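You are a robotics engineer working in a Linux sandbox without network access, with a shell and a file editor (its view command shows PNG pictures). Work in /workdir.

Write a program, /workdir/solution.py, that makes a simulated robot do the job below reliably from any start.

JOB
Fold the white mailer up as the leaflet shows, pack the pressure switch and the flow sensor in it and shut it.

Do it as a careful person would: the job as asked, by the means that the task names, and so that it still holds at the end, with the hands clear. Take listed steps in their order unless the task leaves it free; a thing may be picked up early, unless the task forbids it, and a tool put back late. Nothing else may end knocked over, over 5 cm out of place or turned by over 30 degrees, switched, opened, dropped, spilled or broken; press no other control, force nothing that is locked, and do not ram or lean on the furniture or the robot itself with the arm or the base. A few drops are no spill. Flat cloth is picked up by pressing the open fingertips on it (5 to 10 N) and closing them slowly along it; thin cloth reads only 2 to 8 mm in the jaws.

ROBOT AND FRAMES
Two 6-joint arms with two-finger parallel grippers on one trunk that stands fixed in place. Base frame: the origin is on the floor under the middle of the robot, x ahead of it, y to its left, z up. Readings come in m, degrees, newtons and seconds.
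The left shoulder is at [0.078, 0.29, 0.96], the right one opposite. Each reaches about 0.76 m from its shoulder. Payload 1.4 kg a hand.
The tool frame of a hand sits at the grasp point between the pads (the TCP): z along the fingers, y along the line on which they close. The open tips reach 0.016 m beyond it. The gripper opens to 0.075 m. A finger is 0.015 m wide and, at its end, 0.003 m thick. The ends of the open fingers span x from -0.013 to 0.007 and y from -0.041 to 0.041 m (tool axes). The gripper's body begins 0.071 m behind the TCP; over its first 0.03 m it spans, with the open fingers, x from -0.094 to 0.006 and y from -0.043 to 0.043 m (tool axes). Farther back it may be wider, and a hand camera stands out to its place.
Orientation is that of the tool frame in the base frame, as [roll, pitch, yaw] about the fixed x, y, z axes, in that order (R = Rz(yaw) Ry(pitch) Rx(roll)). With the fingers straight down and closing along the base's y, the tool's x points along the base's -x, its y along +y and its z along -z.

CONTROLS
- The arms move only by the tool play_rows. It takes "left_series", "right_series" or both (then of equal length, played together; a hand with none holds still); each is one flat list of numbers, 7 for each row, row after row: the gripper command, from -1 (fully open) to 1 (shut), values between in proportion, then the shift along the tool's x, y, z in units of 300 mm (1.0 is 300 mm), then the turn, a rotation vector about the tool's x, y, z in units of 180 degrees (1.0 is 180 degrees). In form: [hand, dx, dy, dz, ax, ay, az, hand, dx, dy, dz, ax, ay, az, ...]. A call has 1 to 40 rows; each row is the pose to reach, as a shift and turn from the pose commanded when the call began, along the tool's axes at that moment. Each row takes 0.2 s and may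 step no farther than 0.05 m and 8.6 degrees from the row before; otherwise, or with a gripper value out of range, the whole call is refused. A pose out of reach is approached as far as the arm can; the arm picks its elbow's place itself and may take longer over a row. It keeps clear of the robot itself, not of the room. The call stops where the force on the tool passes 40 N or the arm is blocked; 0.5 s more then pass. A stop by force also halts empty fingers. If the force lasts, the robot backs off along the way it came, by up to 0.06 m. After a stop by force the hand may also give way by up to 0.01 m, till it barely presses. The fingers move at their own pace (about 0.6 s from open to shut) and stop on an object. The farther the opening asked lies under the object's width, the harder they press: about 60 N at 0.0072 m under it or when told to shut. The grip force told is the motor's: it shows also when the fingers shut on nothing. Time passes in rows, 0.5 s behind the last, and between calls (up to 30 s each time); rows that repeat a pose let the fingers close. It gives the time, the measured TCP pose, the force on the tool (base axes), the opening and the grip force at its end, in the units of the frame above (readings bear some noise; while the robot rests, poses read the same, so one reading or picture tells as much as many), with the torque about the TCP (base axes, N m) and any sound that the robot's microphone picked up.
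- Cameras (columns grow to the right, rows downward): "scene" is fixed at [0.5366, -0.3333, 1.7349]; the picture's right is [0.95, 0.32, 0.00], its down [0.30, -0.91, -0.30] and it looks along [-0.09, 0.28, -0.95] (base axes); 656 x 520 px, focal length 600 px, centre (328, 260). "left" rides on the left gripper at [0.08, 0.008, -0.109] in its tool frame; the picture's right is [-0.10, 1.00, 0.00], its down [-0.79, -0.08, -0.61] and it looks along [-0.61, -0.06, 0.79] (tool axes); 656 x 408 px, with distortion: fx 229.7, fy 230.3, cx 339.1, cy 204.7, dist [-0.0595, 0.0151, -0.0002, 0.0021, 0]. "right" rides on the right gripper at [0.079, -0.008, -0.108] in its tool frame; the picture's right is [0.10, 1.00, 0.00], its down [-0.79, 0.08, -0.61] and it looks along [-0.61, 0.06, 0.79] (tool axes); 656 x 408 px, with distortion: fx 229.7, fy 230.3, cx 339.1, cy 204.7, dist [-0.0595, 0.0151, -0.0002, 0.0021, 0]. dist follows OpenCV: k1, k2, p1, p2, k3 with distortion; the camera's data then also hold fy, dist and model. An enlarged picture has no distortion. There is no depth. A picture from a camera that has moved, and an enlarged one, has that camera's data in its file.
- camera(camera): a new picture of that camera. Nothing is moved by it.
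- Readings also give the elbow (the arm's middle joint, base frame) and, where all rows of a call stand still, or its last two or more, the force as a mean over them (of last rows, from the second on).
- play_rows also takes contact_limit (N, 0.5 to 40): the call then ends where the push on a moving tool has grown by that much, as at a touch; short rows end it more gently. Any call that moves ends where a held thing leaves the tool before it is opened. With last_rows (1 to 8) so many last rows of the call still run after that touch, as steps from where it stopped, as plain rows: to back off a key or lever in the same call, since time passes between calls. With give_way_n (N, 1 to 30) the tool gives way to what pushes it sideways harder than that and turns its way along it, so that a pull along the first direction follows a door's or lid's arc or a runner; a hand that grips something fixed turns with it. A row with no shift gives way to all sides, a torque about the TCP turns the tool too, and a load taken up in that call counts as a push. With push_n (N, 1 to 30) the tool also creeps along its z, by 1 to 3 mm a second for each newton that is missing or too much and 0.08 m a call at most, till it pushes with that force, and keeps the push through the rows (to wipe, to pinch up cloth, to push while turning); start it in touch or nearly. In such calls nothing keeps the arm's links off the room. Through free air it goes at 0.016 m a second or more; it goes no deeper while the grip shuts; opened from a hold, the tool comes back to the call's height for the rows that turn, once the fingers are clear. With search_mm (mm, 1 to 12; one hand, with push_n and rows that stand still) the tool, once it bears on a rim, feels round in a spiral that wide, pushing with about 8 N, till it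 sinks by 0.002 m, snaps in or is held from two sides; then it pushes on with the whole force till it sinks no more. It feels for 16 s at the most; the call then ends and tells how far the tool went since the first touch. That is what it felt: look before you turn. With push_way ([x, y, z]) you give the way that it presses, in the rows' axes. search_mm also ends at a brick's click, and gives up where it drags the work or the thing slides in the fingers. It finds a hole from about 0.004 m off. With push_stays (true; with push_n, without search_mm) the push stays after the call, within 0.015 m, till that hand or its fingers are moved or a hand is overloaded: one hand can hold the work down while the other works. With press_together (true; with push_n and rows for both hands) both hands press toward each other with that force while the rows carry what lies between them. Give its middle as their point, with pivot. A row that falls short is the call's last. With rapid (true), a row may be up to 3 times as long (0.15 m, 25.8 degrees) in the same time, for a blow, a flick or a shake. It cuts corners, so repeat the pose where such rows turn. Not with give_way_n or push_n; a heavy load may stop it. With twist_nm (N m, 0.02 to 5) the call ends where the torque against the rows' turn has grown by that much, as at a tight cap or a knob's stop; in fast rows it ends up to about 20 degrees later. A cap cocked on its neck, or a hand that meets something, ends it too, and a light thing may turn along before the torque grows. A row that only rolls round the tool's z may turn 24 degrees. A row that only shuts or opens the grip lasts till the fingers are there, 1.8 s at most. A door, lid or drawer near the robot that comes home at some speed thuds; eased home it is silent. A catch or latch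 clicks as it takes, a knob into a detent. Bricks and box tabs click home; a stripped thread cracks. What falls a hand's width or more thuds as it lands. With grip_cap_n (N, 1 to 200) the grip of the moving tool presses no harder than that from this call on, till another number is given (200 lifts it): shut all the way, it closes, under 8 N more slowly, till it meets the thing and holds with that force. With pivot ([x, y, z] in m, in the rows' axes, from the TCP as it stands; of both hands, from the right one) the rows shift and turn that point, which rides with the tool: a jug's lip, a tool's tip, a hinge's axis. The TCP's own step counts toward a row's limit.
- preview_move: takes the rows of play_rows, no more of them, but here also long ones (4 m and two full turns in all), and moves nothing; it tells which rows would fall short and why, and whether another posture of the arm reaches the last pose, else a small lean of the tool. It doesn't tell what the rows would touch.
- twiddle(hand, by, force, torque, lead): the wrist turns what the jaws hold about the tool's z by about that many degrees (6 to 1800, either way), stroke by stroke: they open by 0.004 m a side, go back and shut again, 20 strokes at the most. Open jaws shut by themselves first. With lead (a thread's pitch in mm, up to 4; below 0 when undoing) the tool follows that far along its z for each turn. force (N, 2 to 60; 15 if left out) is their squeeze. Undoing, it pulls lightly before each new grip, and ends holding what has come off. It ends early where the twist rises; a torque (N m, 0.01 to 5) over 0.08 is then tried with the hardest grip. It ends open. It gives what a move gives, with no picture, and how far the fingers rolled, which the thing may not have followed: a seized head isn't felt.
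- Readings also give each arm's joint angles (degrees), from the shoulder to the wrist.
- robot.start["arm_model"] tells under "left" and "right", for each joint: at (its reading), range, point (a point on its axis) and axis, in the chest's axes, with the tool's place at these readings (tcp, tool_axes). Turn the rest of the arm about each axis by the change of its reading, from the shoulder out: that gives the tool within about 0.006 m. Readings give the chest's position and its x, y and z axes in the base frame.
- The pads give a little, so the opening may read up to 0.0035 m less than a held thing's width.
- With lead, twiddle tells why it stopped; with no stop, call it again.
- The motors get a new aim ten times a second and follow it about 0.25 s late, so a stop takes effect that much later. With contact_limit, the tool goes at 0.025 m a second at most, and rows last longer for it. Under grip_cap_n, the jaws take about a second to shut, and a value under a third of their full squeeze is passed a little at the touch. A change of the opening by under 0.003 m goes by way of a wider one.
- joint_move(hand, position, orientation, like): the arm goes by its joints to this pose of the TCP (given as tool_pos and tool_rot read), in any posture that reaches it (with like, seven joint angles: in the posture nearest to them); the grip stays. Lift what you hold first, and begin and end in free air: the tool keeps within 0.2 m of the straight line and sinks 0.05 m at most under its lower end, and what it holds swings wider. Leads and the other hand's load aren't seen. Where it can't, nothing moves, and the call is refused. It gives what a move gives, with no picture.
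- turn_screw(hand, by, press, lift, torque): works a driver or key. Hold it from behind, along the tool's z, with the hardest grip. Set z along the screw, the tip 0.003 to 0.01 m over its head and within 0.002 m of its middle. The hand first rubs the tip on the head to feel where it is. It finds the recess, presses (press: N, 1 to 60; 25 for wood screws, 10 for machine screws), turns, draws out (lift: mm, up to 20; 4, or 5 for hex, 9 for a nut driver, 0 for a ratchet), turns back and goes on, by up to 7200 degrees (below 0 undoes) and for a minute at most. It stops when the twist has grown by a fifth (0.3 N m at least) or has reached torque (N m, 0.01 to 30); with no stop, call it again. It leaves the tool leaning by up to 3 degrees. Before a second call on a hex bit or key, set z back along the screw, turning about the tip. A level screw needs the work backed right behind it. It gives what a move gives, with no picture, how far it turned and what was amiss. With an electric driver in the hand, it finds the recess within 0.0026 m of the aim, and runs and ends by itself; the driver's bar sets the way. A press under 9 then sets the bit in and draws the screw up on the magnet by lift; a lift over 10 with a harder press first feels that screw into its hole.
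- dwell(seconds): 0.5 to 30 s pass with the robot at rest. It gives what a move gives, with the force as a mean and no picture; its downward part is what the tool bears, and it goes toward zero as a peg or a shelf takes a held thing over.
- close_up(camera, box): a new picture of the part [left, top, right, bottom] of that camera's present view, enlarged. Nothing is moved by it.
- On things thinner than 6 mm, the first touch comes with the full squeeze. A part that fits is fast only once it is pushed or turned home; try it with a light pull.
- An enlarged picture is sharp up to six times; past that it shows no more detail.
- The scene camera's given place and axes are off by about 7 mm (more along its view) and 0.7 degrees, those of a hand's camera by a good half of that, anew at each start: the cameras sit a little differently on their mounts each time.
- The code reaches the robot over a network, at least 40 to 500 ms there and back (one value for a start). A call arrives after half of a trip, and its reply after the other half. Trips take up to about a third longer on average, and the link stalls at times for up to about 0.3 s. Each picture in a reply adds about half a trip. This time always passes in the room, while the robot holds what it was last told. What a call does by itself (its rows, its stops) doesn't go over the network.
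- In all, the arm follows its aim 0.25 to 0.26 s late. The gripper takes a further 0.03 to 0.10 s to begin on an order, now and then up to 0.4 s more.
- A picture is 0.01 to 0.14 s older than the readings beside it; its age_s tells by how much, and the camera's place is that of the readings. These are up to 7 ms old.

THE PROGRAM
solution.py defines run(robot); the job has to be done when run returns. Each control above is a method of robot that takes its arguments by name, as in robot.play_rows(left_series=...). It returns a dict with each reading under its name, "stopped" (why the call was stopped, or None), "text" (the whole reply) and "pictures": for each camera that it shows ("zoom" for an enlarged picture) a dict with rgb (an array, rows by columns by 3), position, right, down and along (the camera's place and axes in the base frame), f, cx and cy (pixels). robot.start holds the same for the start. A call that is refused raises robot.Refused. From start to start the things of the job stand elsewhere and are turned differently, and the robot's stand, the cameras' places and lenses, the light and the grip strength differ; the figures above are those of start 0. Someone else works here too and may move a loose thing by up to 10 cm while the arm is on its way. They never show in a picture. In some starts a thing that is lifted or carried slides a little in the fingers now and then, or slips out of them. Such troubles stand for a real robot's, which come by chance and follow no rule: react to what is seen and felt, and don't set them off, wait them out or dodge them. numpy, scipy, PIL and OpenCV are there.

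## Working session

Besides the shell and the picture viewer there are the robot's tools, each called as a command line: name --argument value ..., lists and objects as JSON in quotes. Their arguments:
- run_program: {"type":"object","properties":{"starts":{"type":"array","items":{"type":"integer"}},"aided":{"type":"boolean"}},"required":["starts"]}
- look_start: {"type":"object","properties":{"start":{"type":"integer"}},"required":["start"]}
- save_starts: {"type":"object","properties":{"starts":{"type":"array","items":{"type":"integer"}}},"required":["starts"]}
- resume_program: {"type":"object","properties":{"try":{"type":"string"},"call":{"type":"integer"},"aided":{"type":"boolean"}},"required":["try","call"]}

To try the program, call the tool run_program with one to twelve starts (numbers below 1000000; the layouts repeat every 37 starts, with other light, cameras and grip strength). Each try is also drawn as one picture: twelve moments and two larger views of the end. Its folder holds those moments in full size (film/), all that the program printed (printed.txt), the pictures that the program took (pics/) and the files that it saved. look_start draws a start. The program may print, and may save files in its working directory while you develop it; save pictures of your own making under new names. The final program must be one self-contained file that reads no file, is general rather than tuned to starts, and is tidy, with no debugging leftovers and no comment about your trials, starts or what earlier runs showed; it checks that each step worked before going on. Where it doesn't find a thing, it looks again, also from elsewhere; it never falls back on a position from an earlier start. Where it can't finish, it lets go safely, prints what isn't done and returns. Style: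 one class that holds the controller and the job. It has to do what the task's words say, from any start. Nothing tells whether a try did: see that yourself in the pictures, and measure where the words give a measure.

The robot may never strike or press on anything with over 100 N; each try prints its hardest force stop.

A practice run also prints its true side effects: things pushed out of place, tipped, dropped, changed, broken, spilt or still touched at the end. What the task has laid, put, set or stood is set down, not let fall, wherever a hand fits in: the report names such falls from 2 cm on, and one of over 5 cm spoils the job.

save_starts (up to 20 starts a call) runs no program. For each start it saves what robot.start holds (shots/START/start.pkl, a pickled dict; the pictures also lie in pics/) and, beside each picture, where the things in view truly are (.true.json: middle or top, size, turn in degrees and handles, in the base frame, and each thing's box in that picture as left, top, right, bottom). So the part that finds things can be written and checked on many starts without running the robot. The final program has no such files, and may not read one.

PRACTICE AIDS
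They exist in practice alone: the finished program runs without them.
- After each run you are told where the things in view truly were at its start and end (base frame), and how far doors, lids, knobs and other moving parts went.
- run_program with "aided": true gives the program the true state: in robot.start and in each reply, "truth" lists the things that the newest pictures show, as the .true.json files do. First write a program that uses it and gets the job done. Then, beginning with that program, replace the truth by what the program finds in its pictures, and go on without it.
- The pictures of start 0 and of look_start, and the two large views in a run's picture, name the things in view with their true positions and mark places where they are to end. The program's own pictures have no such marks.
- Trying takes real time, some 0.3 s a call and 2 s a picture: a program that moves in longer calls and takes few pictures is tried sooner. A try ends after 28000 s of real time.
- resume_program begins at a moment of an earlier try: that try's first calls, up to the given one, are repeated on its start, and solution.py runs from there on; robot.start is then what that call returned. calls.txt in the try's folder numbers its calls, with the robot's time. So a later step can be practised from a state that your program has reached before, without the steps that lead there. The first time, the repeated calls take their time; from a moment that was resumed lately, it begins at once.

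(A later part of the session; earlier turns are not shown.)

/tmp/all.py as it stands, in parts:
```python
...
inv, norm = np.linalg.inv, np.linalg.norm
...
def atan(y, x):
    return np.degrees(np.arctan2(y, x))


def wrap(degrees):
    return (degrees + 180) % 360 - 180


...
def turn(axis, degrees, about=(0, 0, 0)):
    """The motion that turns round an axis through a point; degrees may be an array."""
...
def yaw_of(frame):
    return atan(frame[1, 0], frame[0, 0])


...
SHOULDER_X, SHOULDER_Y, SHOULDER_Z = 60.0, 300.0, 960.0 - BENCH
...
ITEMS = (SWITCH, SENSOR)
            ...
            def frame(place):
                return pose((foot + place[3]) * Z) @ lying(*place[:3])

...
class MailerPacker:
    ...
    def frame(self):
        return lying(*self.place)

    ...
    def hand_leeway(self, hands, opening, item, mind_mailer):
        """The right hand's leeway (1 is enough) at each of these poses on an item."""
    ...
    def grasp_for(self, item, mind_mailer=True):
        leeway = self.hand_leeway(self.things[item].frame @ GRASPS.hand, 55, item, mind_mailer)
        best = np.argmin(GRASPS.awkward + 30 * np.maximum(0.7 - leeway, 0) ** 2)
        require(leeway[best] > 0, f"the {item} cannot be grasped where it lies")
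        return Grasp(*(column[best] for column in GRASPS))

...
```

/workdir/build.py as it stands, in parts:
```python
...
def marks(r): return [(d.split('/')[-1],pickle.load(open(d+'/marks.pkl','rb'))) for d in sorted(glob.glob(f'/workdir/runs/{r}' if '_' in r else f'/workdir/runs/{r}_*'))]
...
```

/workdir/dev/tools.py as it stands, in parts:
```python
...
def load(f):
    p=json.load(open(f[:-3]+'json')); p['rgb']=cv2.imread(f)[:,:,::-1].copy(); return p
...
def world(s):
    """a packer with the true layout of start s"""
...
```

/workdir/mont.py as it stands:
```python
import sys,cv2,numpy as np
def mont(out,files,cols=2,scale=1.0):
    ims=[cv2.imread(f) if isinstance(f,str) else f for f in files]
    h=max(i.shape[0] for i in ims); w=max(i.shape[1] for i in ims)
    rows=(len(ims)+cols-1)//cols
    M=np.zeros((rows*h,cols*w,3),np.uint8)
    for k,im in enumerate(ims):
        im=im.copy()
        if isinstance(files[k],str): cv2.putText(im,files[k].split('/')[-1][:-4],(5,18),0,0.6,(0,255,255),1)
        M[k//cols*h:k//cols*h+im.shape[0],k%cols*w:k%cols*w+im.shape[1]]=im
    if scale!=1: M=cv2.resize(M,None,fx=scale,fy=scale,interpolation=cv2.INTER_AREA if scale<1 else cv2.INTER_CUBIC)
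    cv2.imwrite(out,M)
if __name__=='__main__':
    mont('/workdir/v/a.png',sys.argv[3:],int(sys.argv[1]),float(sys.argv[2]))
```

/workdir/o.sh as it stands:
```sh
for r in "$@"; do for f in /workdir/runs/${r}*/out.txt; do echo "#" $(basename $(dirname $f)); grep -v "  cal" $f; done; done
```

View /workdir/v/a.png

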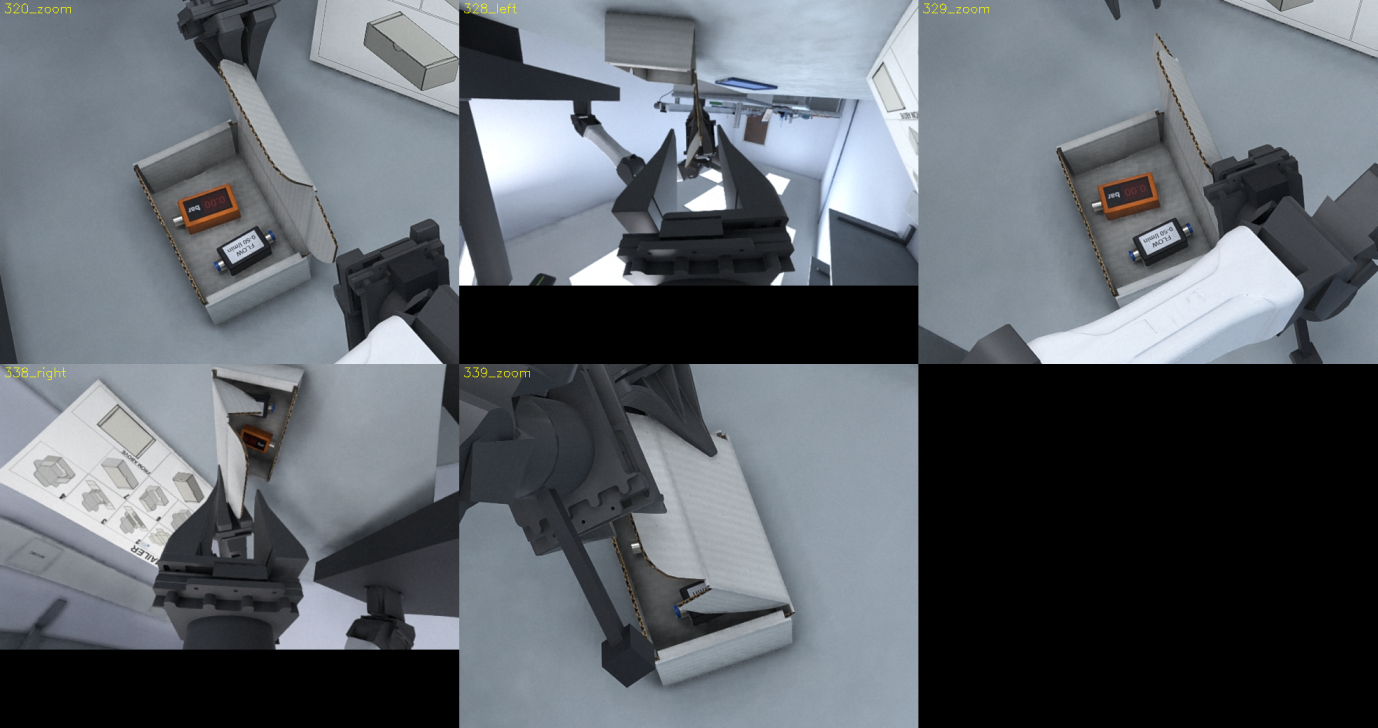

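```bash
cd /workdir && sed -n 1,300p src/f_class.py
```

```text
# ---------------------------------------------------------------- the controller and the job

Shot = namedtuple("Shot", "camera joints mount view flat pixel")


class Snag(Exception):
    """A step did not go as it should."""


def require(condition, trouble):
    if not condition:
        raise Snag(trouble)


def row_count(a, b, pace):
    """How many rows it takes to get gently from one move to another, by at most pace mm a row."""
    swing = np.abs(solve(a.side, a.hand) - solve(b.side, b.hand))[:5].max()
    return int(max(*np.divide(apart(a.hand, b.hand), (pace, 8.2)), norm(a.force - b.force) / 4.1, 2 * swing / pace)) + 1


def true_camera(camera, joints, mount, faults):
    if camera == SCENE:
        return mount @ nudge(faults)
    return true_hand(camera, joints, faults) @ mount @ nudge(faults[6:12])


class MailerPacker:
    """Drives both arms and does the job."""

    def __init__(self, robot):
        self.robot, self.reading = robot, robot.start
        self.orders = {side: self.read_hand(side) for side in HANDS}
        self.faults, self.moves = {}, {}
        self.forget_faults()
        self.adrift, self.holders, self.lift = set(HANDS), set(), dict.fromkeys(HANDS, 0)
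        self.shape, self.things, self.bench = {"x": 380, "y": 0, "yaw": 0}, {}, None
        self.clicks, self.pinch_at, self.packed, self.last_pick = 0, 6, {}, None
        self.chance = np.random.default_rng(0)

    # ------------------------------------------------------------ moving

    @property
    def place(self):
        return np.array([self.shape[key] for key in PLACE[:3]], float)

    @property
    def frame(self):
        return lying(*self.place)

    def angle(self, crease):
        return self.shape.get(crease, 0)

    def read_hand(self, side):
        rotation = Rotation.from_euler("xyz", self.reading[HANDS[side] + "_tool_rot"], degrees=True).as_matrix()
        return pose(1e3 * np.array(self.reading[HANDS[side] + "_tool_pos"]) - BENCH * Z, rotation) @ pose(TIP * Z)

    def hand(self, side):
        return true_hand(side, solve(side, self.read_hand(side)), self.faults[side])

    def forget_faults(self):
        self.faults = {camera: np.zeros(len(spread)) for camera, spread in FAULT_SPREAD.items()}
        self.moves = {side: Move(side, self.hand(side), self.opening(side)) for side in HANDS}

    def opening(self, side):
        return 1e3 * self.reading[HANDS[side] + "_opening"]

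    def laden(self, side):
        """Whether a hand has one of the items in its jaws."""
        return self.moves[side].opening == 0 and self.opening(side) > 14

    def balls(self, side):
        return hull(side, solve(side, self.hand(side)), self.opening(side))

    def hold(self, side):
        """A hand's last move, in the mailer's frame."""
        return placed(inv(self.frame), self.moves[side])

    def rest_as_read(self, side):
        """Rows count from the last pose ordered, which is not known after a stop; this orders the pose that the hand has got to."""
        hand, self.orders[side] = HANDS[side], self.read_hand(side)
        self.adrift.add(side)
        with contextlib.suppress(self.robot.Refused):
            self.reading = self.robot.joint_move(hand=hand, position=self.reading[hand + "_tool_pos"],
                                                 orientation=self.reading[hand + "_tool_rot"], like=self.reading[hand + "_joint angles"])
            if not self.reading["stopped"]:
                self.adrift.remove(side)

    def play(self, rows, grip):
        """Plays rows of {side: (pose as the motors read it, opening)}."""
        for _ in range(len(rows) // 40 + 4):
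            batch, series = rows[:40], {}
            for side in rows[0]:
                steps = inv(self.orders[side] @ pose(-TIP * Z)) @ np.array([row[side][0] for row in batch]) @ pose(-TIP * Z)
                jaws = np.clip([1 - 2 * row[side][1] / JAWS for row in batch], -1, 1)
                numbers = np.column_stack([jaws, steps[:, :3, 3] / 300, Rotation.from_matrix(steps[:, :3, :3]).as_rotvec() / np.pi])
                series[HANDS[side] + "_series"] = numbers.ravel().tolist()
            try:
                self.reading = self.robot.play_rows(**series, grip_cap_n=grip)
            except self.robot.Refused as refusal:
                raise Snag(f"a move was refused ({refusal})") from refusal
            self.clicks += "click" in str(self.reading.get("heard"))
            stopped, short = self.reading["stopped"] or "", re.findall(r"short by ([\d.]+) m and ([\d.]+) deg", self.reading["text"])
            harmless = not stopped or "left the tool" in stopped
            self.orders.update({side: order for side, (order, _) in batch[-1].items()})
            for side in (batch[0] if harmless else HANDS) if stopped or short else []:
                self.rest_as_read(side)
            require(harmless, stopped)
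            require(all(float(way) < 0.012 and float(angle) < 8 for way, angle in short), "an arm could not follow")
            done = np.clip(int((re.findall(r"row (\d+)", stopped) or [1])[0]), 1, len(batch)) - 1 if stopped else len(batch)
            rows = self.in_short_rows(rows[done:])
            if not rows:
                return
        raise Snag("a move was stopped again and again")

    def in_short_rows(self, rows):
        short, last = [], dict(self.orders)
        for row in rows:
            ends = {side: (last[side] @ pose(-TIP * Z), order @ pose(-TIP * Z)) for side, (order, _) in row.items()}
            count = int(max(max(np.divide(apart(*pair), (47, 8.4))) for pair in ends.values())) + 1
            parts = {side: between(*pair, np.arange(1, count + 1) / count) @ pose(TIP * Z) for side, pair in ends.items()}
            short += [{side: (parts[side][k], row[side][1]) for side in row} for k in range(count)]
            last.update({side: order for side, (order, _) in row.items()})
        return short

    def go(self, beats, pace=14, grip=200):
        """Makes moves given in the world frame."""
        moves, rows = dict(self.moves), []
        sides = {move.side for beat in beats for move in moves_of(beat)}
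        for beat in beats:
            before, moves = moves, {**moves, **{move.side: move for move in moves_of(beat)}}
            pairs = [(before[side], moves[side]) for side in sides]
            count = max(row_count(a, b, pace) for a, b in pairs)
            shares, orders = np.arange(1, count + 1) / count, {}
            for a, b in pairs:
                joints = true_joints(a.side, pose(self.lift[a.side] * Z) @ between(a.hand, b.hand, shares), self.faults[a.side])
                require((joints > JOINT_RANGE[:, 0] - (3, 3, -12, 3, 3, 3)).all() and (joints < JOINT_RANGE[:, 1] + 3).all(), "a place is out of reach")
                pushes = np.outer(1 - shares, np.r_[a.force, a.moment]) + np.outer(shares, np.r_[b.force, b.moment])
                orders[a.side] = chain(a.side, joints + strain(a.side, joints, pushes))[0]
            rows += [{side: (orders[side][k], moves[side].opening) for side in sides} for k in range(count)]
        try:
            self.play(self.in_short_rows(rows), grip)
        except Snag:
            self.moves = {side: Move(side, self.hand(side), self.opening(side) * (self.opening(side) > 10)) for side in HANDS}
            raise
        self.moves = moves

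    def bear(self, beats):
        """Makes moves that press on the bench, where the arms are stiff: after each, the force read corrects the hand's height."""
        done = 0
        for count, beat in enumerate(beats, 1):
            pressing = [move for move in beat if move.force[2] < -10]
            if pressing or count == len(beats):
                self.go(beats[done:count])
                done = count
            for move in pressing:
                excess = self.reading[HANDS[move.side] + "_ft_force"][2] + move.force[2] - 2
                self.lift[move.side] = np.clip(self.lift[move.side] + excess / 4, -5, 8)

    def perform(self, act, goal=None, feel=False, **manner):
        """Does an act on the mailer, which may take it to another place, and notes what becomes of it."""
        start, shape, beats = self.place, dict(self.shape), []
        for beat in act:
            if isinstance(beat, dict):
                shape.update(beat)
            elif isinstance(beat, float):
                shape.update(zip(PLACE, start + beat * (goal - start)))
            else:
                beats.append([placed(lying(*(shape[key] for key in PLACE[:3])), move) for move in moves_of(beat)])
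        (self.bear if feel else self.go)(beats, **manner)
        self.shape = shape

    def travel(self, move):
        """Takes a hand through free air to a move given in the world frame, round all that is in the way."""
        side, faults, self.lift[move.side] = move.side, self.faults[move.side], 0
        start, goal = (true_joints(side, m.hand, faults) for m in (self.moves[side], move))
        card, other, radii = cKDTree(card_points(self.shape)), self.balls(-side), BALL_RADII.copy()
        radii[0] += 38 * self.laden(side)

        def room(joints):
            balls = hull(side, solve(side, true_hand(side, joints, faults)), move.opening)
            near = np.minimum(card.query(balls, distance_upper_bound=70)[0], balls[..., 2]) - radii
            return np.min([near.min(1), self.things_room(balls, radii), arms_room(balls, other), own_room(balls),
                           22 + 4 * joint_room(joints).min(1)], 0)

        spread = self.chance.normal(size=(300, 6)) * self.chance.uniform(0.2, 1.5, (300, 1)) * (18, 14, 18, 22, 22, 10)
        on_the_way = start + self.chance.random((300, 1)) * (goal - start)
        shifted = pose(self.chance.normal((0, 0, 50), 60, (300, 3))) @ chain(side, on_the_way)[0]
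        detours = np.vstack([on_the_way + spread - (0, 8, 0, 0, 0, 0), solve(side, shifted)])
        corners, lack = route(start, goal, room, 22, np.array([1.5, 1.5, 2, 3, 4, 8]), detours)
        require(lack < 16, f"the {HANDS[side]} arm has no free way")
        hands = true_hand(side, np.vstack([line(a, b, 0.25) for a, b in zip(corners, corners[1:])]), faults)
        effort = np.cumsum(np.max(np.divide(apart(hands[:-1], hands[1:]), [[38], [7.3]]), 0))
        rows = np.searchsorted(effort, np.linspace(0, effort[-1], int(effort[-1]) + 2)[1:-1])
        self.go([Move(side, hand, move.opening) for hand in hands[rows]] + [move], pace=45)
        if side in self.adrift:
            self.rest_as_read(side)
            self.go([move])

    def begin(self, act, **manner):
        """Travels to an act's first move and does the rest of it."""
        self.travel(placed(self.frame, act[0]))
        if act[1:]:
            self.perform(act[1:], **manner)

    def gather(self, moves):
        """Takes both free hands to their moves, given in the mailer's frame."""
        def room(move):
            return arms_room(hull(move.side, solve(move.side, move.hand), move.opening), self.balls(-move.side))

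        first, second = sorted((placed(self.frame, move) for move in moves), key=room, reverse=True)
        if min(room(first), arms_room(*map(self.balls, HANDS))) < 15:
            self.park_both()
        self.travel(first)
        self.travel(second)

    def park(self, side):
        parked = true_hand(side, PARKED, self.faults[side])
        if apart(parked, self.moves[side].hand)[0] > 20:
            self.travel(Move(side, parked))

    def park_both(self):
        with contextlib.suppress(Snag):
            self.park(RIGHT)
        self.park(LEFT)
        self.park(RIGHT)

    # ------------------------------------------------------------ finding room

    def bench_room(self, points):
        """How far points lie inside the part of the bench that things were seen to lie on."""
        return -(points[..., :2] @ self.bench[:, :2].T + self.bench[:, 2]).max(-1)

    def things_room(self, points, radii=0):
        return (np.min([body_room(points)] + [block_room(block, points) + 3 for block in self.things.values()], 0) - radii).min(-1)

    def mailer_room(self, frames, shape):
        on_bench = self.bench_room(carry(frames, PANELS["floor"].outline)).min(-1) + 25
        outline = np.maximum(outline_points(shape, 20), (-np.inf, -np.inf, 7))
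        return np.minimum(self.things_room(carry(frames, outline)), on_bench)

    def leeway(self, act, goals, together=True):
        """For each goal of the mailer: an act's least leeway in joint ranges and clearances (1 is enough), and how cramped it is in all."""
        least, cramp, alive = np.full(len(goals), 9.0), np.zeros(len(goals)), np.arange(len(goals))

        def note(leeway):
            least[alive] = np.minimum(least[alive], leeway)
            cramp[alive] += np.exp(-2 * np.maximum(leeway, -30))

        def scenes():
            frames, done = frames_at(goals), {}
            for beat in act:
                if isinstance(beat, float):
                    frames, done = frames_at(self.place + beat * (goals - self.place)), {}
                elif isinstance(beat, dict):
                    yield frames, beat
                elif any(m.side not in done or max(np.divide(apart(m.hand, done[m.side].hand), (15, 6))) > 1 for m in moves_of(beat)):
                    done.update({move.side: move for move in moves_of(beat)})
                    yield frames, moves_of(beat)

        for frames, beat in scenes():
            for move in [] if isinstance(beat, dict) else beat:
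                faults = self.faults[move.side]
                note(joint_room(solve(move.side, inv(shoulder_seat(faults)) @ frames[alive] @ move.hand) - faults[:6]).min(1) / 6)
                alive = alive[least[alive] >= min(-1.5, least[alive].max() - 1)]
        shape, arms = self.shape, {}
        for frames, beat in scenes():
            if isinstance(beat, dict):
                shape = {**shape, **beat}
                note(self.mailer_room(frames[alive], shape) / 12)
                alive = alive[least[alive] >= min(-1.5, least[alive].max() - 1)]
        alive = alive[np.argsort(cramp[alive])[:2000]]
        alive = alive[::len(alive) // 700 + 1]
        for frames, beat in scenes():
            for move in [] if isinstance(beat, dict) else beat:
                arms[move.side] = hull(move.side, solve(move.side, frames[alive] @ move.hand), move.opening)
                note((self.things_room(arms[move.side], BALL_RADII) - 4) / 10)
            if together and len(arms) == 2 and not isinstance(beat, dict):
                note((arms_room(arms[LEFT], arms[RIGHT]) - 4) / 10)
        return goals[alive], least[alive], cramp[alive]

    def hand_leeway(self, hands, opening, item, mind_mailer):
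        """The right hand's leeway (1 is enough) at each of these poses on an item."""
        way = np.array([move.hand for move in picking(hands, opening)[:3]])
        least = joint_room(true_joints(RIGHT, way, self.faults[RIGHT])).min((0, 2)) / 6
        alive = np.flatnonzero(least > 0)
        balls = hull(RIGHT, solve(RIGHT, hands[alive]), opening)
        rooms = [block_room(block, balls) for name, block in self.things.items() if name not in (item, TRAY)]
        rooms += [body_room(balls)] + mind_mailer * [cKDTree(card_points(self.shape)).query(balls, distance_upper_bound=70)[0]]
        below = np.minimum(balls[..., 2], block_room(self.things[TRAY], balls)) - BALL_RADII
        least[alive] = np.min([least[alive], (np.min(rooms, 0) - BALL_RADII).min(1) / 10, below[:, FINGERS:].min(1) / 8], 0)
        return least

    def fits_here(self, act):
        return self.leeway(act, self.place[None])[1][0]

    def station(self, act, places=STATIONS, together=True):
        """The best place for the mailer in an act, and the act's leeway there."""
        goals, least, cramp = self.leeway(act, places, together)
```

```bash
cd /workdir && for s in 21 10 20 17; do echo "#### $s"; sh o.sh 111_start$s | awk '/^== 10/{c++} c>=1' | cut -c1-170 | awk '/SNAG/{n++} {print} n>=2{exit} /^== 12/{exit}' | grep -v "approach:\|take:\|leave:" | head -n 22; done
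```

```text
#### 21
== 10 pack the first item t=527 cpu=74
220 do_job: L(-284 -173 192)-1+1+0 o0.0 F1 R(178 136 70)+1+4+4 o75.0 F5 SNAG a place is out of reach ['pack_next', 'pick', 'go']
228 inspect: box(1, -3, -1, 0) LOOK 0.86/1035
== 10 pack the first item t=564 cpu=79
236 do_job: L(-289 -170 192)+1-1+2 o0.0 F1 R(176 134 70)-0+3+1 o75.0 F7 SNAG a place is out of reach ['pack_next', 'pick', 'go']
#### 10
== 10 pack the first item t=418 cpu=77
   station 420,124,-54 5.0 from 498,32,-94
215 carry_for: R(84 3 32)+2+0+0 o8.8 F3 box(5, 3, -1, 0)
   MOVED 221 pres [7. 7. 0.]
225 pack_next: R(-26 8 80)-0-3-1 o27.2 F4
226 pack_next: R(-26 3 95)-0+0-3 o36.8 F1
== 11 pack the second item t=450 cpu=85
   MOVED 235 pres [ 2. 18.  0.]
   ! 235 stopped stopped in row 17 (right hand): the held thing left the tool
237 do_job: L(-323 3 192)+1+3-1 o0.0 F0 R(298 140 53)-1-2-4 o0.0 F6 front? back? SNAG the jaws missed the pressure switch ['pack_next', 'pick']
245 inspect: LOOK 0.87/1087
== 11 pack the second item t=479 cpu=88
247 do_job: L(-323 4 192)+1+0-1 o0.0 F1 R(311 -440 189)-0-0+1 o0.0 F2 SNAG the pressure switch cannot be grasped where it lies ['pack_next', 'clear_way', 'grasp_for']
#### 20
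== 10 pack the first item t=683 cpu=121
   station 450,88,-66 3.2 from 470,122,-95
414 carry_for: R(80 2 32)-0-0-0 o8.6 F2 box(-2, 0, 0, 0)
420 do_job: L(-358 -69 190)-0+1+0 o0.0 F0 R(289 109 53)-1-0-0 o0.0 F3 SNAG the jaws missed the flow sensor ['pack_next', 'pick']
425 inspect: box(0, -1, 0, 0) LOOK 0.87/730
== 10 pack the first item t=713 cpu=126
438 pack_next: R(-26 8 80)-1-4-1 o27.0 F2
439 pack_next: R(-26 3 95)-1-1-3 o36.7 F1 box(-2, 1, 0, 0)
== 11 pack the second item t=747 cpu=134
453 do_job: L(-356 -72 190)+2-4-2 o0.0 F1 R(376 109 71)+2-3+0 o74.9 F2 front? SNAG a place is out of reach ['pack_next', 'pick', 'go']
#### 17
== 10 pack the first item t=585 cpu=92
   station 350,184,-46 4.4 from 455,150,-78
286 carry_for: R(83 5 32)+1-2-3 o8.6 F2 box(5, 1, -2, 0)
296 pack_next: R(-26 8 80)+1-1-0 o27.1 F3
297 pack_next: R(-26 3 95)+1-0-3 o36.7 F1
299 do_job: L(-234 60 189)-1-1+2 o0.0 F1 R(-26 3 95)+1-0-3 o36.7 F1 SNAG the flow sensor does not lie well in the mailer ['pack_next']
307 inspect: box(-1, 0, -1, 0) LOOK 0.86/1022
== 10 pack the first item t=641 cpu=102
== 11 pack the second item t=641 cpu=104
322 pack_next: R(28 8 80)+1-3-1 o31.2 F5
323 pack_next: R(28 3 95)-0+0-3 o40.9 F2 box(-1, -3, -1, 0)
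== 12 fold the tuck over t=668 cpu=106
```

```bash
cd /workdir && cat > /tmp/t.py <<'E'
exec(open('dev/tools.py').read())
import re
for run in ('111_start21','111_start10','111_start20','111_start14','111_start31','111_start1'):
    M=pickle.load(open('runs/'+run+'/marks.pkl','rb'))
    print(run,[k for k in M if not isinstance(k,str)], [k for k in M if isinstance(k,str)][-12:])
E
python3 /tmp/t.py; cat dev/wrap.py 2>/dev/null | head -90; ls dev
```

```text
111_start21 [0, 1, 2, 3, 4, 5, 6, 7, 8, 9, 10] ['c197', 'c198', 'c199', 'c201', 'c202', 'c205', 'c206', 'c207', 'c208', 'c209', 'c210', 'c216']
111_start10 [0, 1, 2, 3, 4, 5, 6, 7, 8, 9, 10, 11] ['c204', 'c205', 'c206', 'c207', 'c208', 'c209', 'c214', 'c215', 'c216', 'c224', 'c225', 'c226']
111_start20 [0, 1, 2, 3, 4, 5, 6, 7, 8, 9, 10, 11] ['c403', 'c404', 'c405', 'c406', 'c407', 'c408', 'c413', 'c414', 'c415', 'c437', 'c438', 'c439']
111_start14 [0, 1, 2, 3, 4, 5, 6, 7, 8, 9, 10, 11, 12, 13, 14] ['c311', 'c312', 'c314', 'c317', 'c319', 'c320', 'c321', 'c323', 'c326', 'c327', 'c328', 'c329']
111_start31 [0, 1, 2, 3, 4, 5, 6, 7, 8, 9, 10, 11, 12, 13] ['c282', 'c283', 'c285', 'c288', 'c290', 'c291', 'c292', 'c294', 'c297', 'c298', 'c299', 'c300']
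111_start1 [0, 1, 2, 3, 4, 5, 6, 7, 8, 9, 10, 11, 12, 13] ['c366', 'c367', 'c369', 'c372', 'c374', 'c375', 'c376', 'c378', 'c381', 'c382', 'c383', 'c384']

# ---- development wrapper
import pickle,base64,zlib,sys,time,traceback
def run(robot):
    out=open('out.txt','w'); say=lambda *a:print(*a,file=out,flush=True)
    TRUE={'front':'front wall','back':'back wall','lid':'lid','tuck':'tuck flap'}
    for s,n in HANDS.items(): TRUE.update({('front ear',s):n+' front ear',('back ear',s):n+' back ear',('outer',s):n+' outer wall',('top',s):n+' wall top',('inner',s):n+' inner wall',('wing',s):n+' lid wing'})
    short=lambda k:k if isinstance(k,str) else {'front ear':'fe','back ear':'be','outer':'out','inner':'in'}.get(k[0],k[0])+'LR'[k[1]>0]
    D=dict(n=0,ang={},said={},W=None,box=None,items={}); marks={}; looks=[]; states=pickle.loads(zlib.decompress(base64.b64decode(STATES)))
    class Spy:
        Refused=robot.Refused; start=robot.start
        def __getattr__(s,name):
            def call(**k):
                r=getattr(robot,name)(**k); D['n']+=1; th={t['name']:t for t in r.get('truth') or []}
                D['ang'].update({k:th['white mailer '+n]['now'] for k,n in TRUE.items() if 'white mailer '+n in th})
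                if th: D['fresh']={k for k,n in TRUE.items() if 'white mailer '+n in th}
                if 'white mailer' in th: D['box']=th['white mailer']
                D['items'].update({k:th[k] for k in ITEMS if k in th})
                for k in ITEMS:
                    if k in th:
                        c=np.array(th[k]['centre'])*1e3; o=D.setdefault('was',{}).setdefault(k,c)
                        if norm(c-o)>5 and max(c[2],o[2])<765: say('   MOVED',D['n'],k[:4],(c-o).round())
                        if norm(c-o)>5: D['was'][k]=c
                for k in r:
                    if ('reach' in k and 'every' not in k) or 'heard' in k or (k=='stopped' and r[k]): say('   !',D['n'],k[:12],str(r[k])[:60])
                return r
            return call
    p=MailerPacker(Spy()); first=0
    if states:
        key=lambda r:np.r_[r['left_tool_pos'],r['right_tool_pos'],r['time_s']/100]
        first,st,D,scene=min(states,key=lambda s:norm(key(s[1]['reading'])-key(robot.start))); st.pop('reading')
        p.__dict__.update(st); p.moves={k:Move(*v) for k,v in p.moves.items()}; p.things={k:Block(*v) for k,v in p.things.items()}; p.last_pick=p.last_pick and [Move(*m) for m in p.last_pick]
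        Spy.start={'pictures':{'scene':dict(scene,rgb=np.zeros((520,656,3),'u1'))}}
    def truebox():
        m=D['box']
        if m is None: return None
        B=lying(m['centre'][0]*1e3,m['centre'][1]*1e3,m['yaw'])
        if D['W'] is None: D['W']=p.frame@inv(B)
        return D['W']@B
    def status(sides=()):
        t=''; B=truebox(); f=sys._getframe(2)
        while f.f_code.co_name in('perform','begin','look','travel','park','<listcomp>','w'): f=f.f_back
        for s in sides:
            e=carry(inv(p.frame),p.hand(s)[:3,3]); c=carry(inv(p.frame),p.moves[s].hand[:3,3]); t+=' %s(%.0f %.0f %.0f)%+.0f%+.0f%+.0f o%.1f F%.0f'%('LR'[s>0],*c,*(e-c),p.opening(s),norm(p.reading[HANDS[s]+'_ft_force']))+(' ^%.1f'%p.lift[s])*bool(p.lift[s])
        if B is not None:
            E=inv(p.frame)@B; k=(round(E[0,3]),round(E[1,3]),round(yaw_of(E)),round(D['box']['tilt']))
            if k!=D.get('k'): t+=' box%s'%(k,)
            D['k']=k
        for k,v in D['ang'].items():
            if abs(v-D['said'].get(k,0))>=2: t+=f' {short(k)}={v:.0f}'; D['said'][k]=v
        t+=''.join(f' {k}?' for k in ('front','back') if k not in D.get('fresh',[k]))
        return f"{D['n']} {f.f_code.co_name}:"+t
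    def spy(name,after):
        real=getattr(p,name)
        def w(*a,**k):
            r=real(*a,**k); after(r,*a,**k); mark(None); return r
        setattr(p,name,w)
    spy('perform',lambda r,act,*a,**k:say(status(sorted({m.side for b in act if not isinstance(b,(dict,float)) for m in moves_of(b)}))))
    spy('station',lambda r,*a,**k:say('   station %.0f,%.0f,%.0f %.1f from %.0f,%.0f,%.0f'%(*r[0],r[1],*p.place)))
    spy('calibrate',lambda r,shots:(len(shots)%8==1 or not r) and say('   cal' if r else '   REJECTED',len(shots),*[p.faults[s][[3,4,5,14]].round(1) for s in HANDS]))
    real=p.make_out; realfit=fit; last={}
    def spyfit(*a):
        last['s']=realfit(*a); last['n']=last.get('n',0)+1; return last['s']
    globals()['fit']=spyfit
    def w(views,doubt,unsure):
        L=dict(n=D['n'],views=[(cv2.imencode('.png',v.rgb)[1],)+tuple(v)[2:] for v in views],before=dict(p.shape),doubt=doubt,unsure=unsure); looks.append(L); last['n']=0
        try: return real(views,doubt,unsure)
        finally:
            B=truebox(); L['after']=dict(p.shape)
            if B is not None: L['true']=dict(D['ang'],x=B[0,3],y=B[1,3],yaw=yaw_of(B))
            t=status()
            if 'slide' not in t or last['n']>2: say(t,'LOOK %.2f/%.0f%s'%(last['s'].agreement,last['s'].count,'*'*(last['n']>2)),*[f"{short(k)}~{p.shape.get(k,0):.0f}"+(f"({D['ang'][k]:.0f})" if k in D.get('fresh',()) else '') for k in NAMES if k[0] not in('top','inner') and not ('ear' in k[0] and p.shape.get(('inner',k[1]),0)>70) and abs(p.shape.get(k,0)-D['ang'].get(k,L['before'].get(k,0)))>3.5])
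    spy('look',lambda *a,**k:0)
    p.make_out=w; p.say=say; p.D=D
    steps=p.steps()
    def mark(i):
        st={k:v for k,v in p.__dict__.items() if not callable(v) and k not in('robot','D')}
        st.update(reading={k:v for k,v in p.reading.items() if k not in('pictures','truth')},moves={k:tuple(v) for k,v in p.moves.items()},things={k:tuple(v) for k,v in p.things.items()},last_pick=p.last_pick and [tuple(m) for m in p.last_pick])
        b=pickle.dumps((i or 0,st,D,{k:v for k,v in Spy.start['pictures']['scene'].items() if k!='rgb'}))
        if i is None: marks[f"c{D['n']}"]=b
        else: marks.setdefault(i,b)
    snags=[]
    def wrapped(i,words,step,c):
        def w():
            mark(i); say(f"== {i} {words} t={p.reading['time_s']:.0f} cpu={time.process_time():.0f}")
            try: step()
            except Snag as e:
                say(status(HANDS),'SNAG',str(e)[:70],[f.name for f in traceback.extract_tb(e.__traceback__) if f.name not in('w','require')]); snags.append(e)
                if len(snags)>SNAGS: raise SystemExit
                raise
dry.py
dry2.py
layouts.py
moved.py
recal.py
sub.py
tools.py
wrap.py
```

```bash
cd /workdir && sed -n 1,57p dev/tools.py | cut -c1-220; cat src/c_find.py | sed -n 85,140p
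```

```text
import glob,json,pickle,sys,time,os
os.environ["OMP_NUM_THREADS"]=os.environ["OPENBLAS_NUM_THREADS"]="1"
open('/tmp/all.py','w').write(''.join(open(f).read() for f in sorted(glob.glob('/workdir/src/*.py')))); exec(compile(open('/tmp/all.py').read(),'/tmp/all.py','exec'))
np.set_printoptions(precision=1,suppress=True,linewidth=220)
sys.path.insert(0,'/workdir')
from mont import mont
TRUE={'front':'front wall','back':'back wall','lid':'lid','tuck':'tuck flap'}
for _s,_n in HANDS.items(): TRUE.update({('front ear',_s):_n+' front ear',('back ear',_s):_n+' back ear',('outer',_s):_n+' outer wall',('top',_s):_n+' wall top',('inner',_s):_n+' inner wall',('wing',_s):_n+' lid wing'})
def short(k): return k if isinstance(k,str) else {'front ear':'fe','back ear':'be','outer':'out','inner':'in'}.get(k[0],k[0])+'LR'[k[1]>0]
def fmt(d,p=0): return ' '.join(f'{short(k)}={v:.{p}f}' for k,v in d.items())
def load(f):
    p=json.load(open(f[:-3]+'json')); p['rgb']=cv2.imread(f)[:,:,::-1].copy(); return p
def read_pose(r,s): return pose(1e3*np.array(r[HANDS[s]+'_tool_pos'])-BENCH*Z,Rotation.from_euler('xyz',r[HANDS[s]+'_tool_rot'],degrees=True).as_matrix())@pose(TIP*Z)
def arm_balls(r,faults):
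    return np.vstack([np.c_[hull(s,solve(s,true_hand(s,solve(s,read_pose(r,s)),faults[s])),r[HANDS[s]+'_opening']*1e3),BALL_RADII] for s in HANDS])
def draw(view,shape,k=1,balls=False):
    im=cv2.resize(view.rgb[:,:,::-1],None,fx=k,fy=k); e=visible_edges(view,shape); m=matches([view],shape)[0]
    for p,a in zip(e.pixel,m): cv2.circle(im,tuple((((p+.5)*k-.5)*16).astype(int)),16,(0,255,0) if a>.4 else (0,0,255),-1,16,4)
    if balls:
        for b in view.balls:
            d=b[:3]-view.pose[:3,3]; A=aim(b[:3],d,np.array([.3,.5,.7])); t=np.arange(0,360,20); P=pixels(view,carry(A,np.c_[cos(t),sin(t),0*t]*b[3]))
            if P.min()>-5e3: cv2.polylines(im,[(P*k).astype('i4')],True,(255,200,0),1)
    return im
def world(s):
    """a packer with the true layout of start s"""
    L=pickle.load(open('/workdir/v/layouts.pkl','rb'))[s]; F,T,cam=pickle.load(open(f'/workdir/v/leaf{s}.pkl','rb'))
    if s==22: F=lying(500,380,-47)
    if s==17: T=lying(472,-98,46)
    p=MailerPacker.__new__(MailerPacker); p.faults={k:np.zeros(15) for k in HANDS}; p.L=L
    p.things={'leaflet':Block(F@turn(X,60)@pose((0,151,-100)),(420,302,100),0),TRAY:Block(T@pose(-3*Z),(190,125,14),0)}
    for k in(SWITCH,SENSOR):
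        if k.split()[1] in L: p.things[k]=Block(pose(4*Z)@lying(*L[k.split()[1]]),BLOCKS[k],0)
    p.shape=dict(zip(PLACE,L['mailer']))
    p.bench=ConvexHull(np.vstack([card_points(p.shape),carry(F,SHEET_CORNERS),carry(T,CORNERS*BLOCKS[TRAY])])[:,:2]).equations
    return p
def study(act,starts=range(37),S=None):
    S=STATIONS if S is None else S; o=[]
    for s in starts:
        G,m,c=world(s).leeway(act,S); o.append(f'{s}:{m.max():.1f}/{(m>1).sum()}@'+','.join(f'{v:.0f}' for v in G[c.argmin()]))
    print('  '.join(o),flush=True)
def why(p,act,place,lim=1.5):
    F=lying(*place); A={}; W={}
    def rec(k,v,i):
        if v<W.get(k,(lim,))[0]: W[k]=(round(float(v),1),i)
    sh={}
    for i,b in enumerate(act):
        if isinstance(b,float): F=lying(*(p.place+b*(place-p.place))); continue
        if isinstance(b,dict): sh.update(b); rec('card',p.mailer_room(F[None],sh)[0]/12,i); continue
        for m in moves_of(b):
            q=true_joints(m.side,F@m.hand,p.faults[m.side]); n='LR'[m.side>0]
            for j,v in enumerate(joint_room(q)): rec(f'{n}j{j+1}'+'-+'[int(q[j]>JOINT_RANGE[j].mean())],v/6,i)
            A[m.side]=hull(m.side,solve(m.side,F@m.hand),m.opening)
            for k,B in dict(p.things,trunk=TRUNK).items(): rec(n+k,((block_room(B,A[m.side])-BALL_RADII).min()-4)/10,i)
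            rec(n+'table',(A[m.side][FINGERS:,2]-BALL_RADII[FINGERS:]).min()/5,i)
        if len(A)==2: rec('arms',(arms_room(A[-1],A[1])-4)/10,i)
    rec('bench',(p.bench_room(carry(F,PANELS["floor"].outline)).min()+25)/12,0)
    print(place,W)
    return Block(lying(*place) @ turn(X, 60) @ pose((0, 151, -100)), (420, 302, 100), 0) if merit > 0.35 * len(points) else None


SWITCH, SENSOR, TRAY, LEAFLET = "pressure switch", "flow sensor", "tray", "leaflet"
ITEMS = (SWITCH, SENSOR)
BLOCKS = {SWITCH: (54, 30.5, 20.5), SENSOR: (48, 27, 19.5), TRAY: (190, 125, 10)}
CORNERS = np.array(list(itertools.product((-0.5, 0.5), (-0.5, 0.5), (0, 1))))
COMPASS = np.column_stack([cos(np.arange(0, 360, 10)), sin(np.arange(0, 360, 10))])


def patches(view, thing):
    """Outlines of the patches that have a thing's colour."""
    rgb = cv2.GaussianBlur(view.rgb.astype(np.float32), (0, 0), 0.8) + 8
    red, green, blue = np.moveaxis(rgb, -1, 0)
    if thing == SWITCH:
        masks = [(red > 1.3 * green) & (red > 1.4 * blue) & (green > 0.95 * blue)]
    elif thing == TRAY:
        masks = [(blue > 1.65 * red) & (blue > 1.25 * green)]
    else:
        switch = np.zeros(red.shape, np.uint8)
        for outline in patches(view, SWITCH):
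            cv2.fillConvexPoly(switch, outline, 1)
        masks = [(rgb.max(-1) < share * np.percentile(blue, 70)) & (switch == 0) for share in (0.25, 0.31, 0.37, 0.44, 0.55)]
    masks = [cv2.morphologyEx(np.uint8(mask), cv2.MORPH_CLOSE, np.ones((5, 5))) for mask in masks]
    outlines = [cv2.convexHull(c)[:, 0] for mask in masks for c in cv2.findContours(mask, cv2.RETR_EXTERNAL, cv2.CHAIN_APPROX_SIMPLE)[0]]
    return [outline for outline in outlines if cv2.contourArea(outline) > 60]


def ground(view, at, height):
    """The points at that height which show at these pixels."""
    fx, fy, cx, cy, *distortion = view.lens
    rays = cv2.undistortPoints(np.float64(at)[:, None], np.array([[fx, 0, cx], [0, fy, cy], [0, 0, 1.]]), np.float64(distortion))[:, 0]
    rays = np.column_stack([rays, np.ones(len(rays))]) @ view.pose[:3, :3].T
    return view.pose[:3, 3] + rays * (height - view.pose[2, 3]) / np.minimum(rays[:, 2:], -1e-3)


def find_block(view, thing, near, reach, foot=3.0):
    """The block of a thing's size, lying on its back or side at about that height, that fits a patch of its colour best."""
    length, width, height = BLOCKS[thing]
    found = []
    for outline in patches(view, thing):
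        middle = ground(view, (outline.min(0) + outline.max(0))[None] / 2, foot + height / 2)[0]
        scale = norm(middle - view.pose[:3, 3]) / view.lens[0]
        if norm(middle[:2] - near[:2]) > reach or not 0.8 * width < scale * np.ptp(outline, axis=0).max() < 2.5 * length:
            continue
        support = (outline @ COMPASS.T).max(0) + 0.5
        for size in [(length, width, height)] + [(length, height, width)] * (thing != TRAY):
            def frame(place):
                return pose((foot + place[3]) * Z) @ lying(*place[:3])

            def gaps(place):
                return np.r_[scale * ((pixels(view, carry(frame(place), CORNERS * size)) @ COMPASS.T).max(0) - support), [0.5 * place[3]] * 4]

            best = min((least_squares(gaps, (*middle[:2], yaw, 0), loss="soft_l1", max_nfev=15) for yaw in range(0, 180, 45)), key=lambda r: r.cost)
            found.append(Block(frame(best.x), size, np.abs(best.fun).mean() + 0.9 * (size[1] != width)))
    return min((block for block in found if block.misfit < 1.5 + length / 40), key=lambda block: block.misfit, default=None)
```

```bash
cd /workdir && cat > /tmp/t.py <<'E'
exec(open('dev/tools.py').read())
def desc(g):
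    h=g.hand
    if h[0,2]<0 and g.lean>0: h=turn(Z,180)@h
    y=h[:3,1]; return 'sk%3.0f ca%3.0f le%3.0f sh%2.0f'%(wrap(2*(atan(y[1],y[0])-90))/2,np.degrees(np.arcsin(y[2])),g.lean,g.short)
for s in range(37):
    p=world(s); t=f'{s:2d}'
    items=sorted([k for k in ITEMS if k in p.things],key=lambda item: norm(p.things[item].frame[:2, 3] - (SHOULDER_X, -SHOULDER_Y)))
    for k in items:
        F=p.things[k].frame; d=F[:2,3]-(SHOULDER_X,-SHOULDER_Y); dl=F[:2,3]-(SHOULDER_X,SHOULDER_Y)
        t+=' | %s r%.0f a%3.0f (L r%.0f a%3.0f) '%(k[:4],norm(d),wrap(2*(yaw_of(F)-atan(d[1],d[0])))/2,norm(dl),wrap(2*(yaw_of(F)-atan(dl[1],dl[0])))/2)
        try: g=p.grasp_for(k,False); t+=desc(g)+' %.1f'%p.hand_leeway((F@g.hand)[None],55,k,False)[0]
        except Snag: t+='NONE'
        del p.things[k]
    print(t)
E
python3 /tmp/t.py; ls runs/111_start10/pics | tail -n 100 | grep png | tr '\n' ' '; ls runs/111_start20/pics | tail -n 130 | grep png | tr '\n' ' '
```

```text
 0 | flow r590 a-32 (L r716 a 22) sk -0 ca  0 le 32 sh 0 2.5 | pres r634 a-29 (L r680 a 25) sk  5 ca  0 le 39 sh 0 1.1
 1 | pres r627 a  7 (L r696 a 61) sk  0 ca  0 le 39 sh 0 3.0 | flow r629 a-11 (L r624 a 46) sk  0 ca  0 le 39 sh 0 2.7
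 2 | flow r596 a-15 (L r726 a 38) sk -0 ca  0 le 32 sh 0 3.1 | pres r617 a-13 (L r668 a 42) sk -0 ca  0 le 32 sh 0 0.8
 3 | flow r521 a-22 (L r761 a 30) sk -0 ca  0 le 32 sh 0 3.5 | pres r554 a-21 (L r714 a 34) sk -0 ca  0 le 32 sh 0 7.4
 4 | pres r494 a-57 (L r597 a  9) sk  0 ca  0 le 32 sh 0 3.8 | flow r574 a-71 (L r596 a -9) sk  0 ca  5 le 39 sh 0 1.0
 5 | pres r597 a-20 (L r775 a 30) sk  0 ca  0 le 32 sh 0 2.7 | flow r640 a-38 (L r743 a 13) sk  5 ca  0 le 43 sh 0 0.9
 6 | pres r531 a 67 (L r712 a-58) sk -0 ca  0 le 32 sh 0 3.4 | flow r612 a 61 (L r792 a-71) sk -5 ca -5 le 43 sh 0 1.4
 7 | pres r581 a-19 (L r743 a 33) sk  0 ca  0 le 32 sh 0 3.9 | flow r622 a-37 (L r704 a 17) sk  0 ca  0 le 39 sh 0 0.9
 8 | flow r588 a-57 (L r718 a -3) sk -0 ca  0 le 39 sh 0 0.9 | pres r660 a-51 (L r720 a -0) sk 10 ca  5 le 50 sh 0 0.8
 9 | pres r513 a 39 (L r581 a-74) sk -0 ca  0 le 32 sh 0 3.6 | flow r568 a 37 (L r669 a-86) sk -0 ca  0 le 32 sh 0 4.4
10 | flow r623 a-54 (L r743 a -3) sk  5 ca  0 le 47 sh 0 0.8 | pres r693 a-49 (L r745 a  0) sk 15 ca 15 le 50 sh 6 0.9
11 | pres r519 a 47 (L r638 a-71) sk -0 ca  0 le 32 sh 0 3.6 | flow r583 a 44 (L r725 a-83) sk -0 ca  0 le 32 sh 0 1.8
12 | pres r679 a-10 (L r743 a 39) sk  0 ca  0 le 50 sh 0 1.4 | flow r707 a-27 (L r696 a 23) sk  5 ca 10 le 50 sh18 0.6
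13 | flow r672 a-14 (L r778 a 34) sk -0 ca  0 le 47 sh 0 1.0 | pres r692 a-11 (L r725 a 39) sk -0 ca  0 le 50 sh 6 0.7
14 | pres r653 a 40 (L r748 a-90) sk -0 ca -5 le 47 sh 0 0.9 | flow r708 a 36 (L r837 a 81) sk -5 ca-15 le 50 sh18 0.6
15 | pres r570 a-39 (L r786 a 11) sk  0 ca  0 le 32 sh 0 3.9 | flow r635 a-55 (L r781 a -6) sk  5 ca  5 le 47 sh 0 1.1
16 | pres r594 a 71 (L r641 a-51) sk -5 ca -5 le 43 sh 0 0.7 | flow r677 a 64 (L r718 a-65) sk-25 ca-10 le 50 sh 0 0.6
17 | flow r417 a-75 (L r575 a -2) sk -0 ca  0 le 32 sh 0 3.5 | pres r502 a-69 (L r577 a -1) sk -0 ca  0 le 32 sh 0 5.6
18 | flow r561 a 87 (L r662 a-34) sk  0 ca-10 le 25 sh 0 1.1 | pres r651 a-83 (L r711 a-31) sk 25 ca 15 le 47 sh 0 0.9
19 | pres r602 a  1 (L r622 a 60) sk -0 ca  0 le 32 sh 0 2.7 | flow r605 a -0 (L r698 a 54) sk -0 ca  0 le 32 sh 0 2.4
20 | flow r621 a 40 (L r745 a-89) sk -5 ca  0 le 39 sh 0 1.3 | pres r688 a 55 (L r834 a-79) sk-15 ca-15 le 50 sh 6 0.8
21 | flow r590 a 72 (L r623 a-49) sk -5 ca -5 le 43 sh 0 0.9 | pres r678 a 84 (L r687 a-44) sk-35 ca-15 le 50 sh 0 0.3
22 | pres r502 a  3 (L r727 a 58) sk  0 ca  0 le 32 sh 0 3.9 | flow r513 a-17 (L r658 a 43) sk  0 ca  0 le 32 sh 0 7.4
23 | flow r655 a-12 (L r715 a 40) sk -0 ca  0 le 43 sh 0 1.4 | pres r671 a -9 (L r653 a 44) sk -0 ca  0 le 47 sh 0 1.4
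24 | flow r437 a-46 (L r915 a-13) sk -0 ca  0 le 32 sh 0 3.5 | pres r500 a-44 (L r930 a -8) sk -0 ca  0 le 32 sh 0 7.4
25 | flow r487 a 38 (L r562 a-72) sk  0 ca  0 le 32 sh 0 3.8 | pres r554 a 55 (L r646 a-66) sk  0 ca  0 le 32 sh 0 3.4
26 | flow r651 a-16 (L r812 a 31) sk -0 ca  0 le 43 sh 0 1.6 | pres r675 a-14 (L r763 a 35) sk -0 ca  0 le 47 sh 0 0.7
27 | flow r534 a  1 (L r554 a 68) sk  0 ca  0 le 32 sh 0 3.8 | pres r552 a 21 (L r641 a 80) sk  0 ca  0 le 32 sh 0 7.4
28 | pres r533 a 72 (L r627 a-46) sk -0 ca  0 le 32 sh 0 2.0 | flow r617 a 65 (L r699 a-61) sk -5 ca -5 le 50 sh 0 0.9
29 | flow r629 a-30 (L r805 a 17) sk -0 ca  0 le 39 sh 0 0.9 | pres r672 a-27 (L r775 a 21) sk -0 ca  0 le 50 sh 0 0.7
30 | pres r587 a 35 (L r646 a-87) sk -0 ca  0 le 32 sh 0 2.5 | flow r637 a 32 (L r736 a 83) sk -0 ca  0 le 43 sh 0 1.4
31 | pres r580 a 72 (L r774 a-58) sk -5 ca -5 le 39 sh 0 1.5 | flow r664 a 65 (L r854 a-71) sk-20 ca-10 le 50 sh 0 1.1
32 | flow r616 a  7 (L r588 a 67) sk  0 ca  0 le 32 sh 0 1.1 | pres r642 a 25 (L r675 a 79) sk  0 ca  0 le 43 sh 0 1.8
33 | pres r443 a-78 (L r655 a-15) sk  0 ca  0 le 32 sh 0 3.8 | flow r531 a-89 (L r690 a-32) sk  0 ca  5 le 32 sh 0 0.7
34 | flow r662 a 10 (L r684 a 63) sk  0 ca  0 le 43 sh 0 0.7 | pres r691 a 28 (L r769 a 76) sk -5 ca-10 le 50 sh 0 0.6
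35 | pres r572 a-51 (L r679 a  5) sk  0 ca  0 le 32 sh 0 1.9 | flow r648 a-66 (L r684 a-12) sk 15 ca 10 le 47 sh 0 1.0
36 | flow r601 a-72 (L r727 a-20) sk 10 ca  5 le 43 sh 0 0.9 | pres r684 a-65 (L r754 a-16) sk 25 ca 15 le 50 sh 0 0.8
185_zoom.png 188_left.png 189_zoom.png 193_left.png 194_zoom.png 200_left.png 201_zoom.png 203_left.png 204_zoom.png 209_right.png 210_zoom.png 216_right.png 217_zoom.png 220_right.png 221_zoom.png 229_right.png 230_zoom.png 238_left.png 239_zoom.png 247_scene.png 248_zoom.png 249_scene.png 250_zoom.png 254_right.png 255_right.png 256_zoom.png 259_right.png 260_zoom.png 264_scene.png 265_zoom.png 266_scene.png 267_zoom.png 269_right.png 270_right.png 271_zoom.png 277_left.png 281_right.png 283_zoom.png 284_scene.png 285_zoom.png 287_left.png 290_right.png 292_zoom.png 293_scene.png 294_zoom.png 296_left.png 299_right.png 301_zoom.png 302_scene.png 303_zoom.png 393_zoom.png 395_left.png 396_zoom.png 400_left.png 401_zoom.png 404_left.png 405_zoom.png 411_left.png 412_zoom.png 414_left.png 415_zoom.png 420_right.png 421_zoom.png 426_right.png 427_zoom.png 431_right.png 432_zoom.png 442_right.png 443_zoom.png 448_left.png 449_zoom.png 456_scene.png 457_zoom.png 458_scene.png 459_zoom.png 463_right.png 464_right.png 465_zoom.png 469_left.png 471_zoom.png 472_scene.png 473_zoom.png 474_scene.png 475_zoom.png 477_right.png 478_right.png 479_zoom.png 482_right.png 483_zoom.png 486_scene.png 487_zoom.png 488_right.png 489_right.png 490_zoom.png 492_scene.png 493_zoom.png 494_scene.png 495_zoom.png 497_right.png 498_right.png 499_zoom.png 502_left.png 504_zoom.png 505_scene.png 506_zoom.png 508_right.png 509_right.png 510_zoom.png 513_left.png 515_zoom.png 516_scene.png 517_zoom.png 519_right.png 520_right.png 521_zoom.png 
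```

```bash
cd /workdir && python3 mont.py 4 0.55 runs/111_start20/pics/{457_zoom,459_zoom,464_right,465_zoom,478_right,479_zoom}.png runs/111_start10/pics/{267_zoom,270_right,271_zoom,285_zoom}.png; ls runs/111_start21/pics | tail -n 90 | grep png | tr '\n' ' '; grep -n "" runs/111_start20/calls.txt | sed -n 415,421p
```

```text
222_right.png 223_zoom.png 226_right.png 227_zoom.png 235_right.png 236_zoom.png 244_left.png 245_zoom.png 252_scene.png 253_zoom.png 254_scene.png 255_zoom.png 258_right.png 259_right.png 260_zoom.png 263_left.png 267_right.png 269_zoom.png 270_scene.png 271_zoom.png 272_scene.png 273_zoom.png 275_right.png 276_right.png 277_zoom.png 280_left.png 283_right.png 285_zoom.png 286_scene.png 287_zoom.png 288_scene.png 289_zoom.png 291_right.png 292_right.png 293_zoom.png 296_left.png 299_right.png 301_zoom.png 302_scene.png 303_zoom.png 304_scene.png 305_zoom.png 307_right.png 308_right.png 309_zoom.png 415:415 694.1 s play_rows
416:416 696.7 s play_rows
417:417 696.9 s camera
418:418 697.7 s camera
419:419 698.0 s close_up
420:420 703.4 s play_rows
421:421 707.3 s play_rows
```

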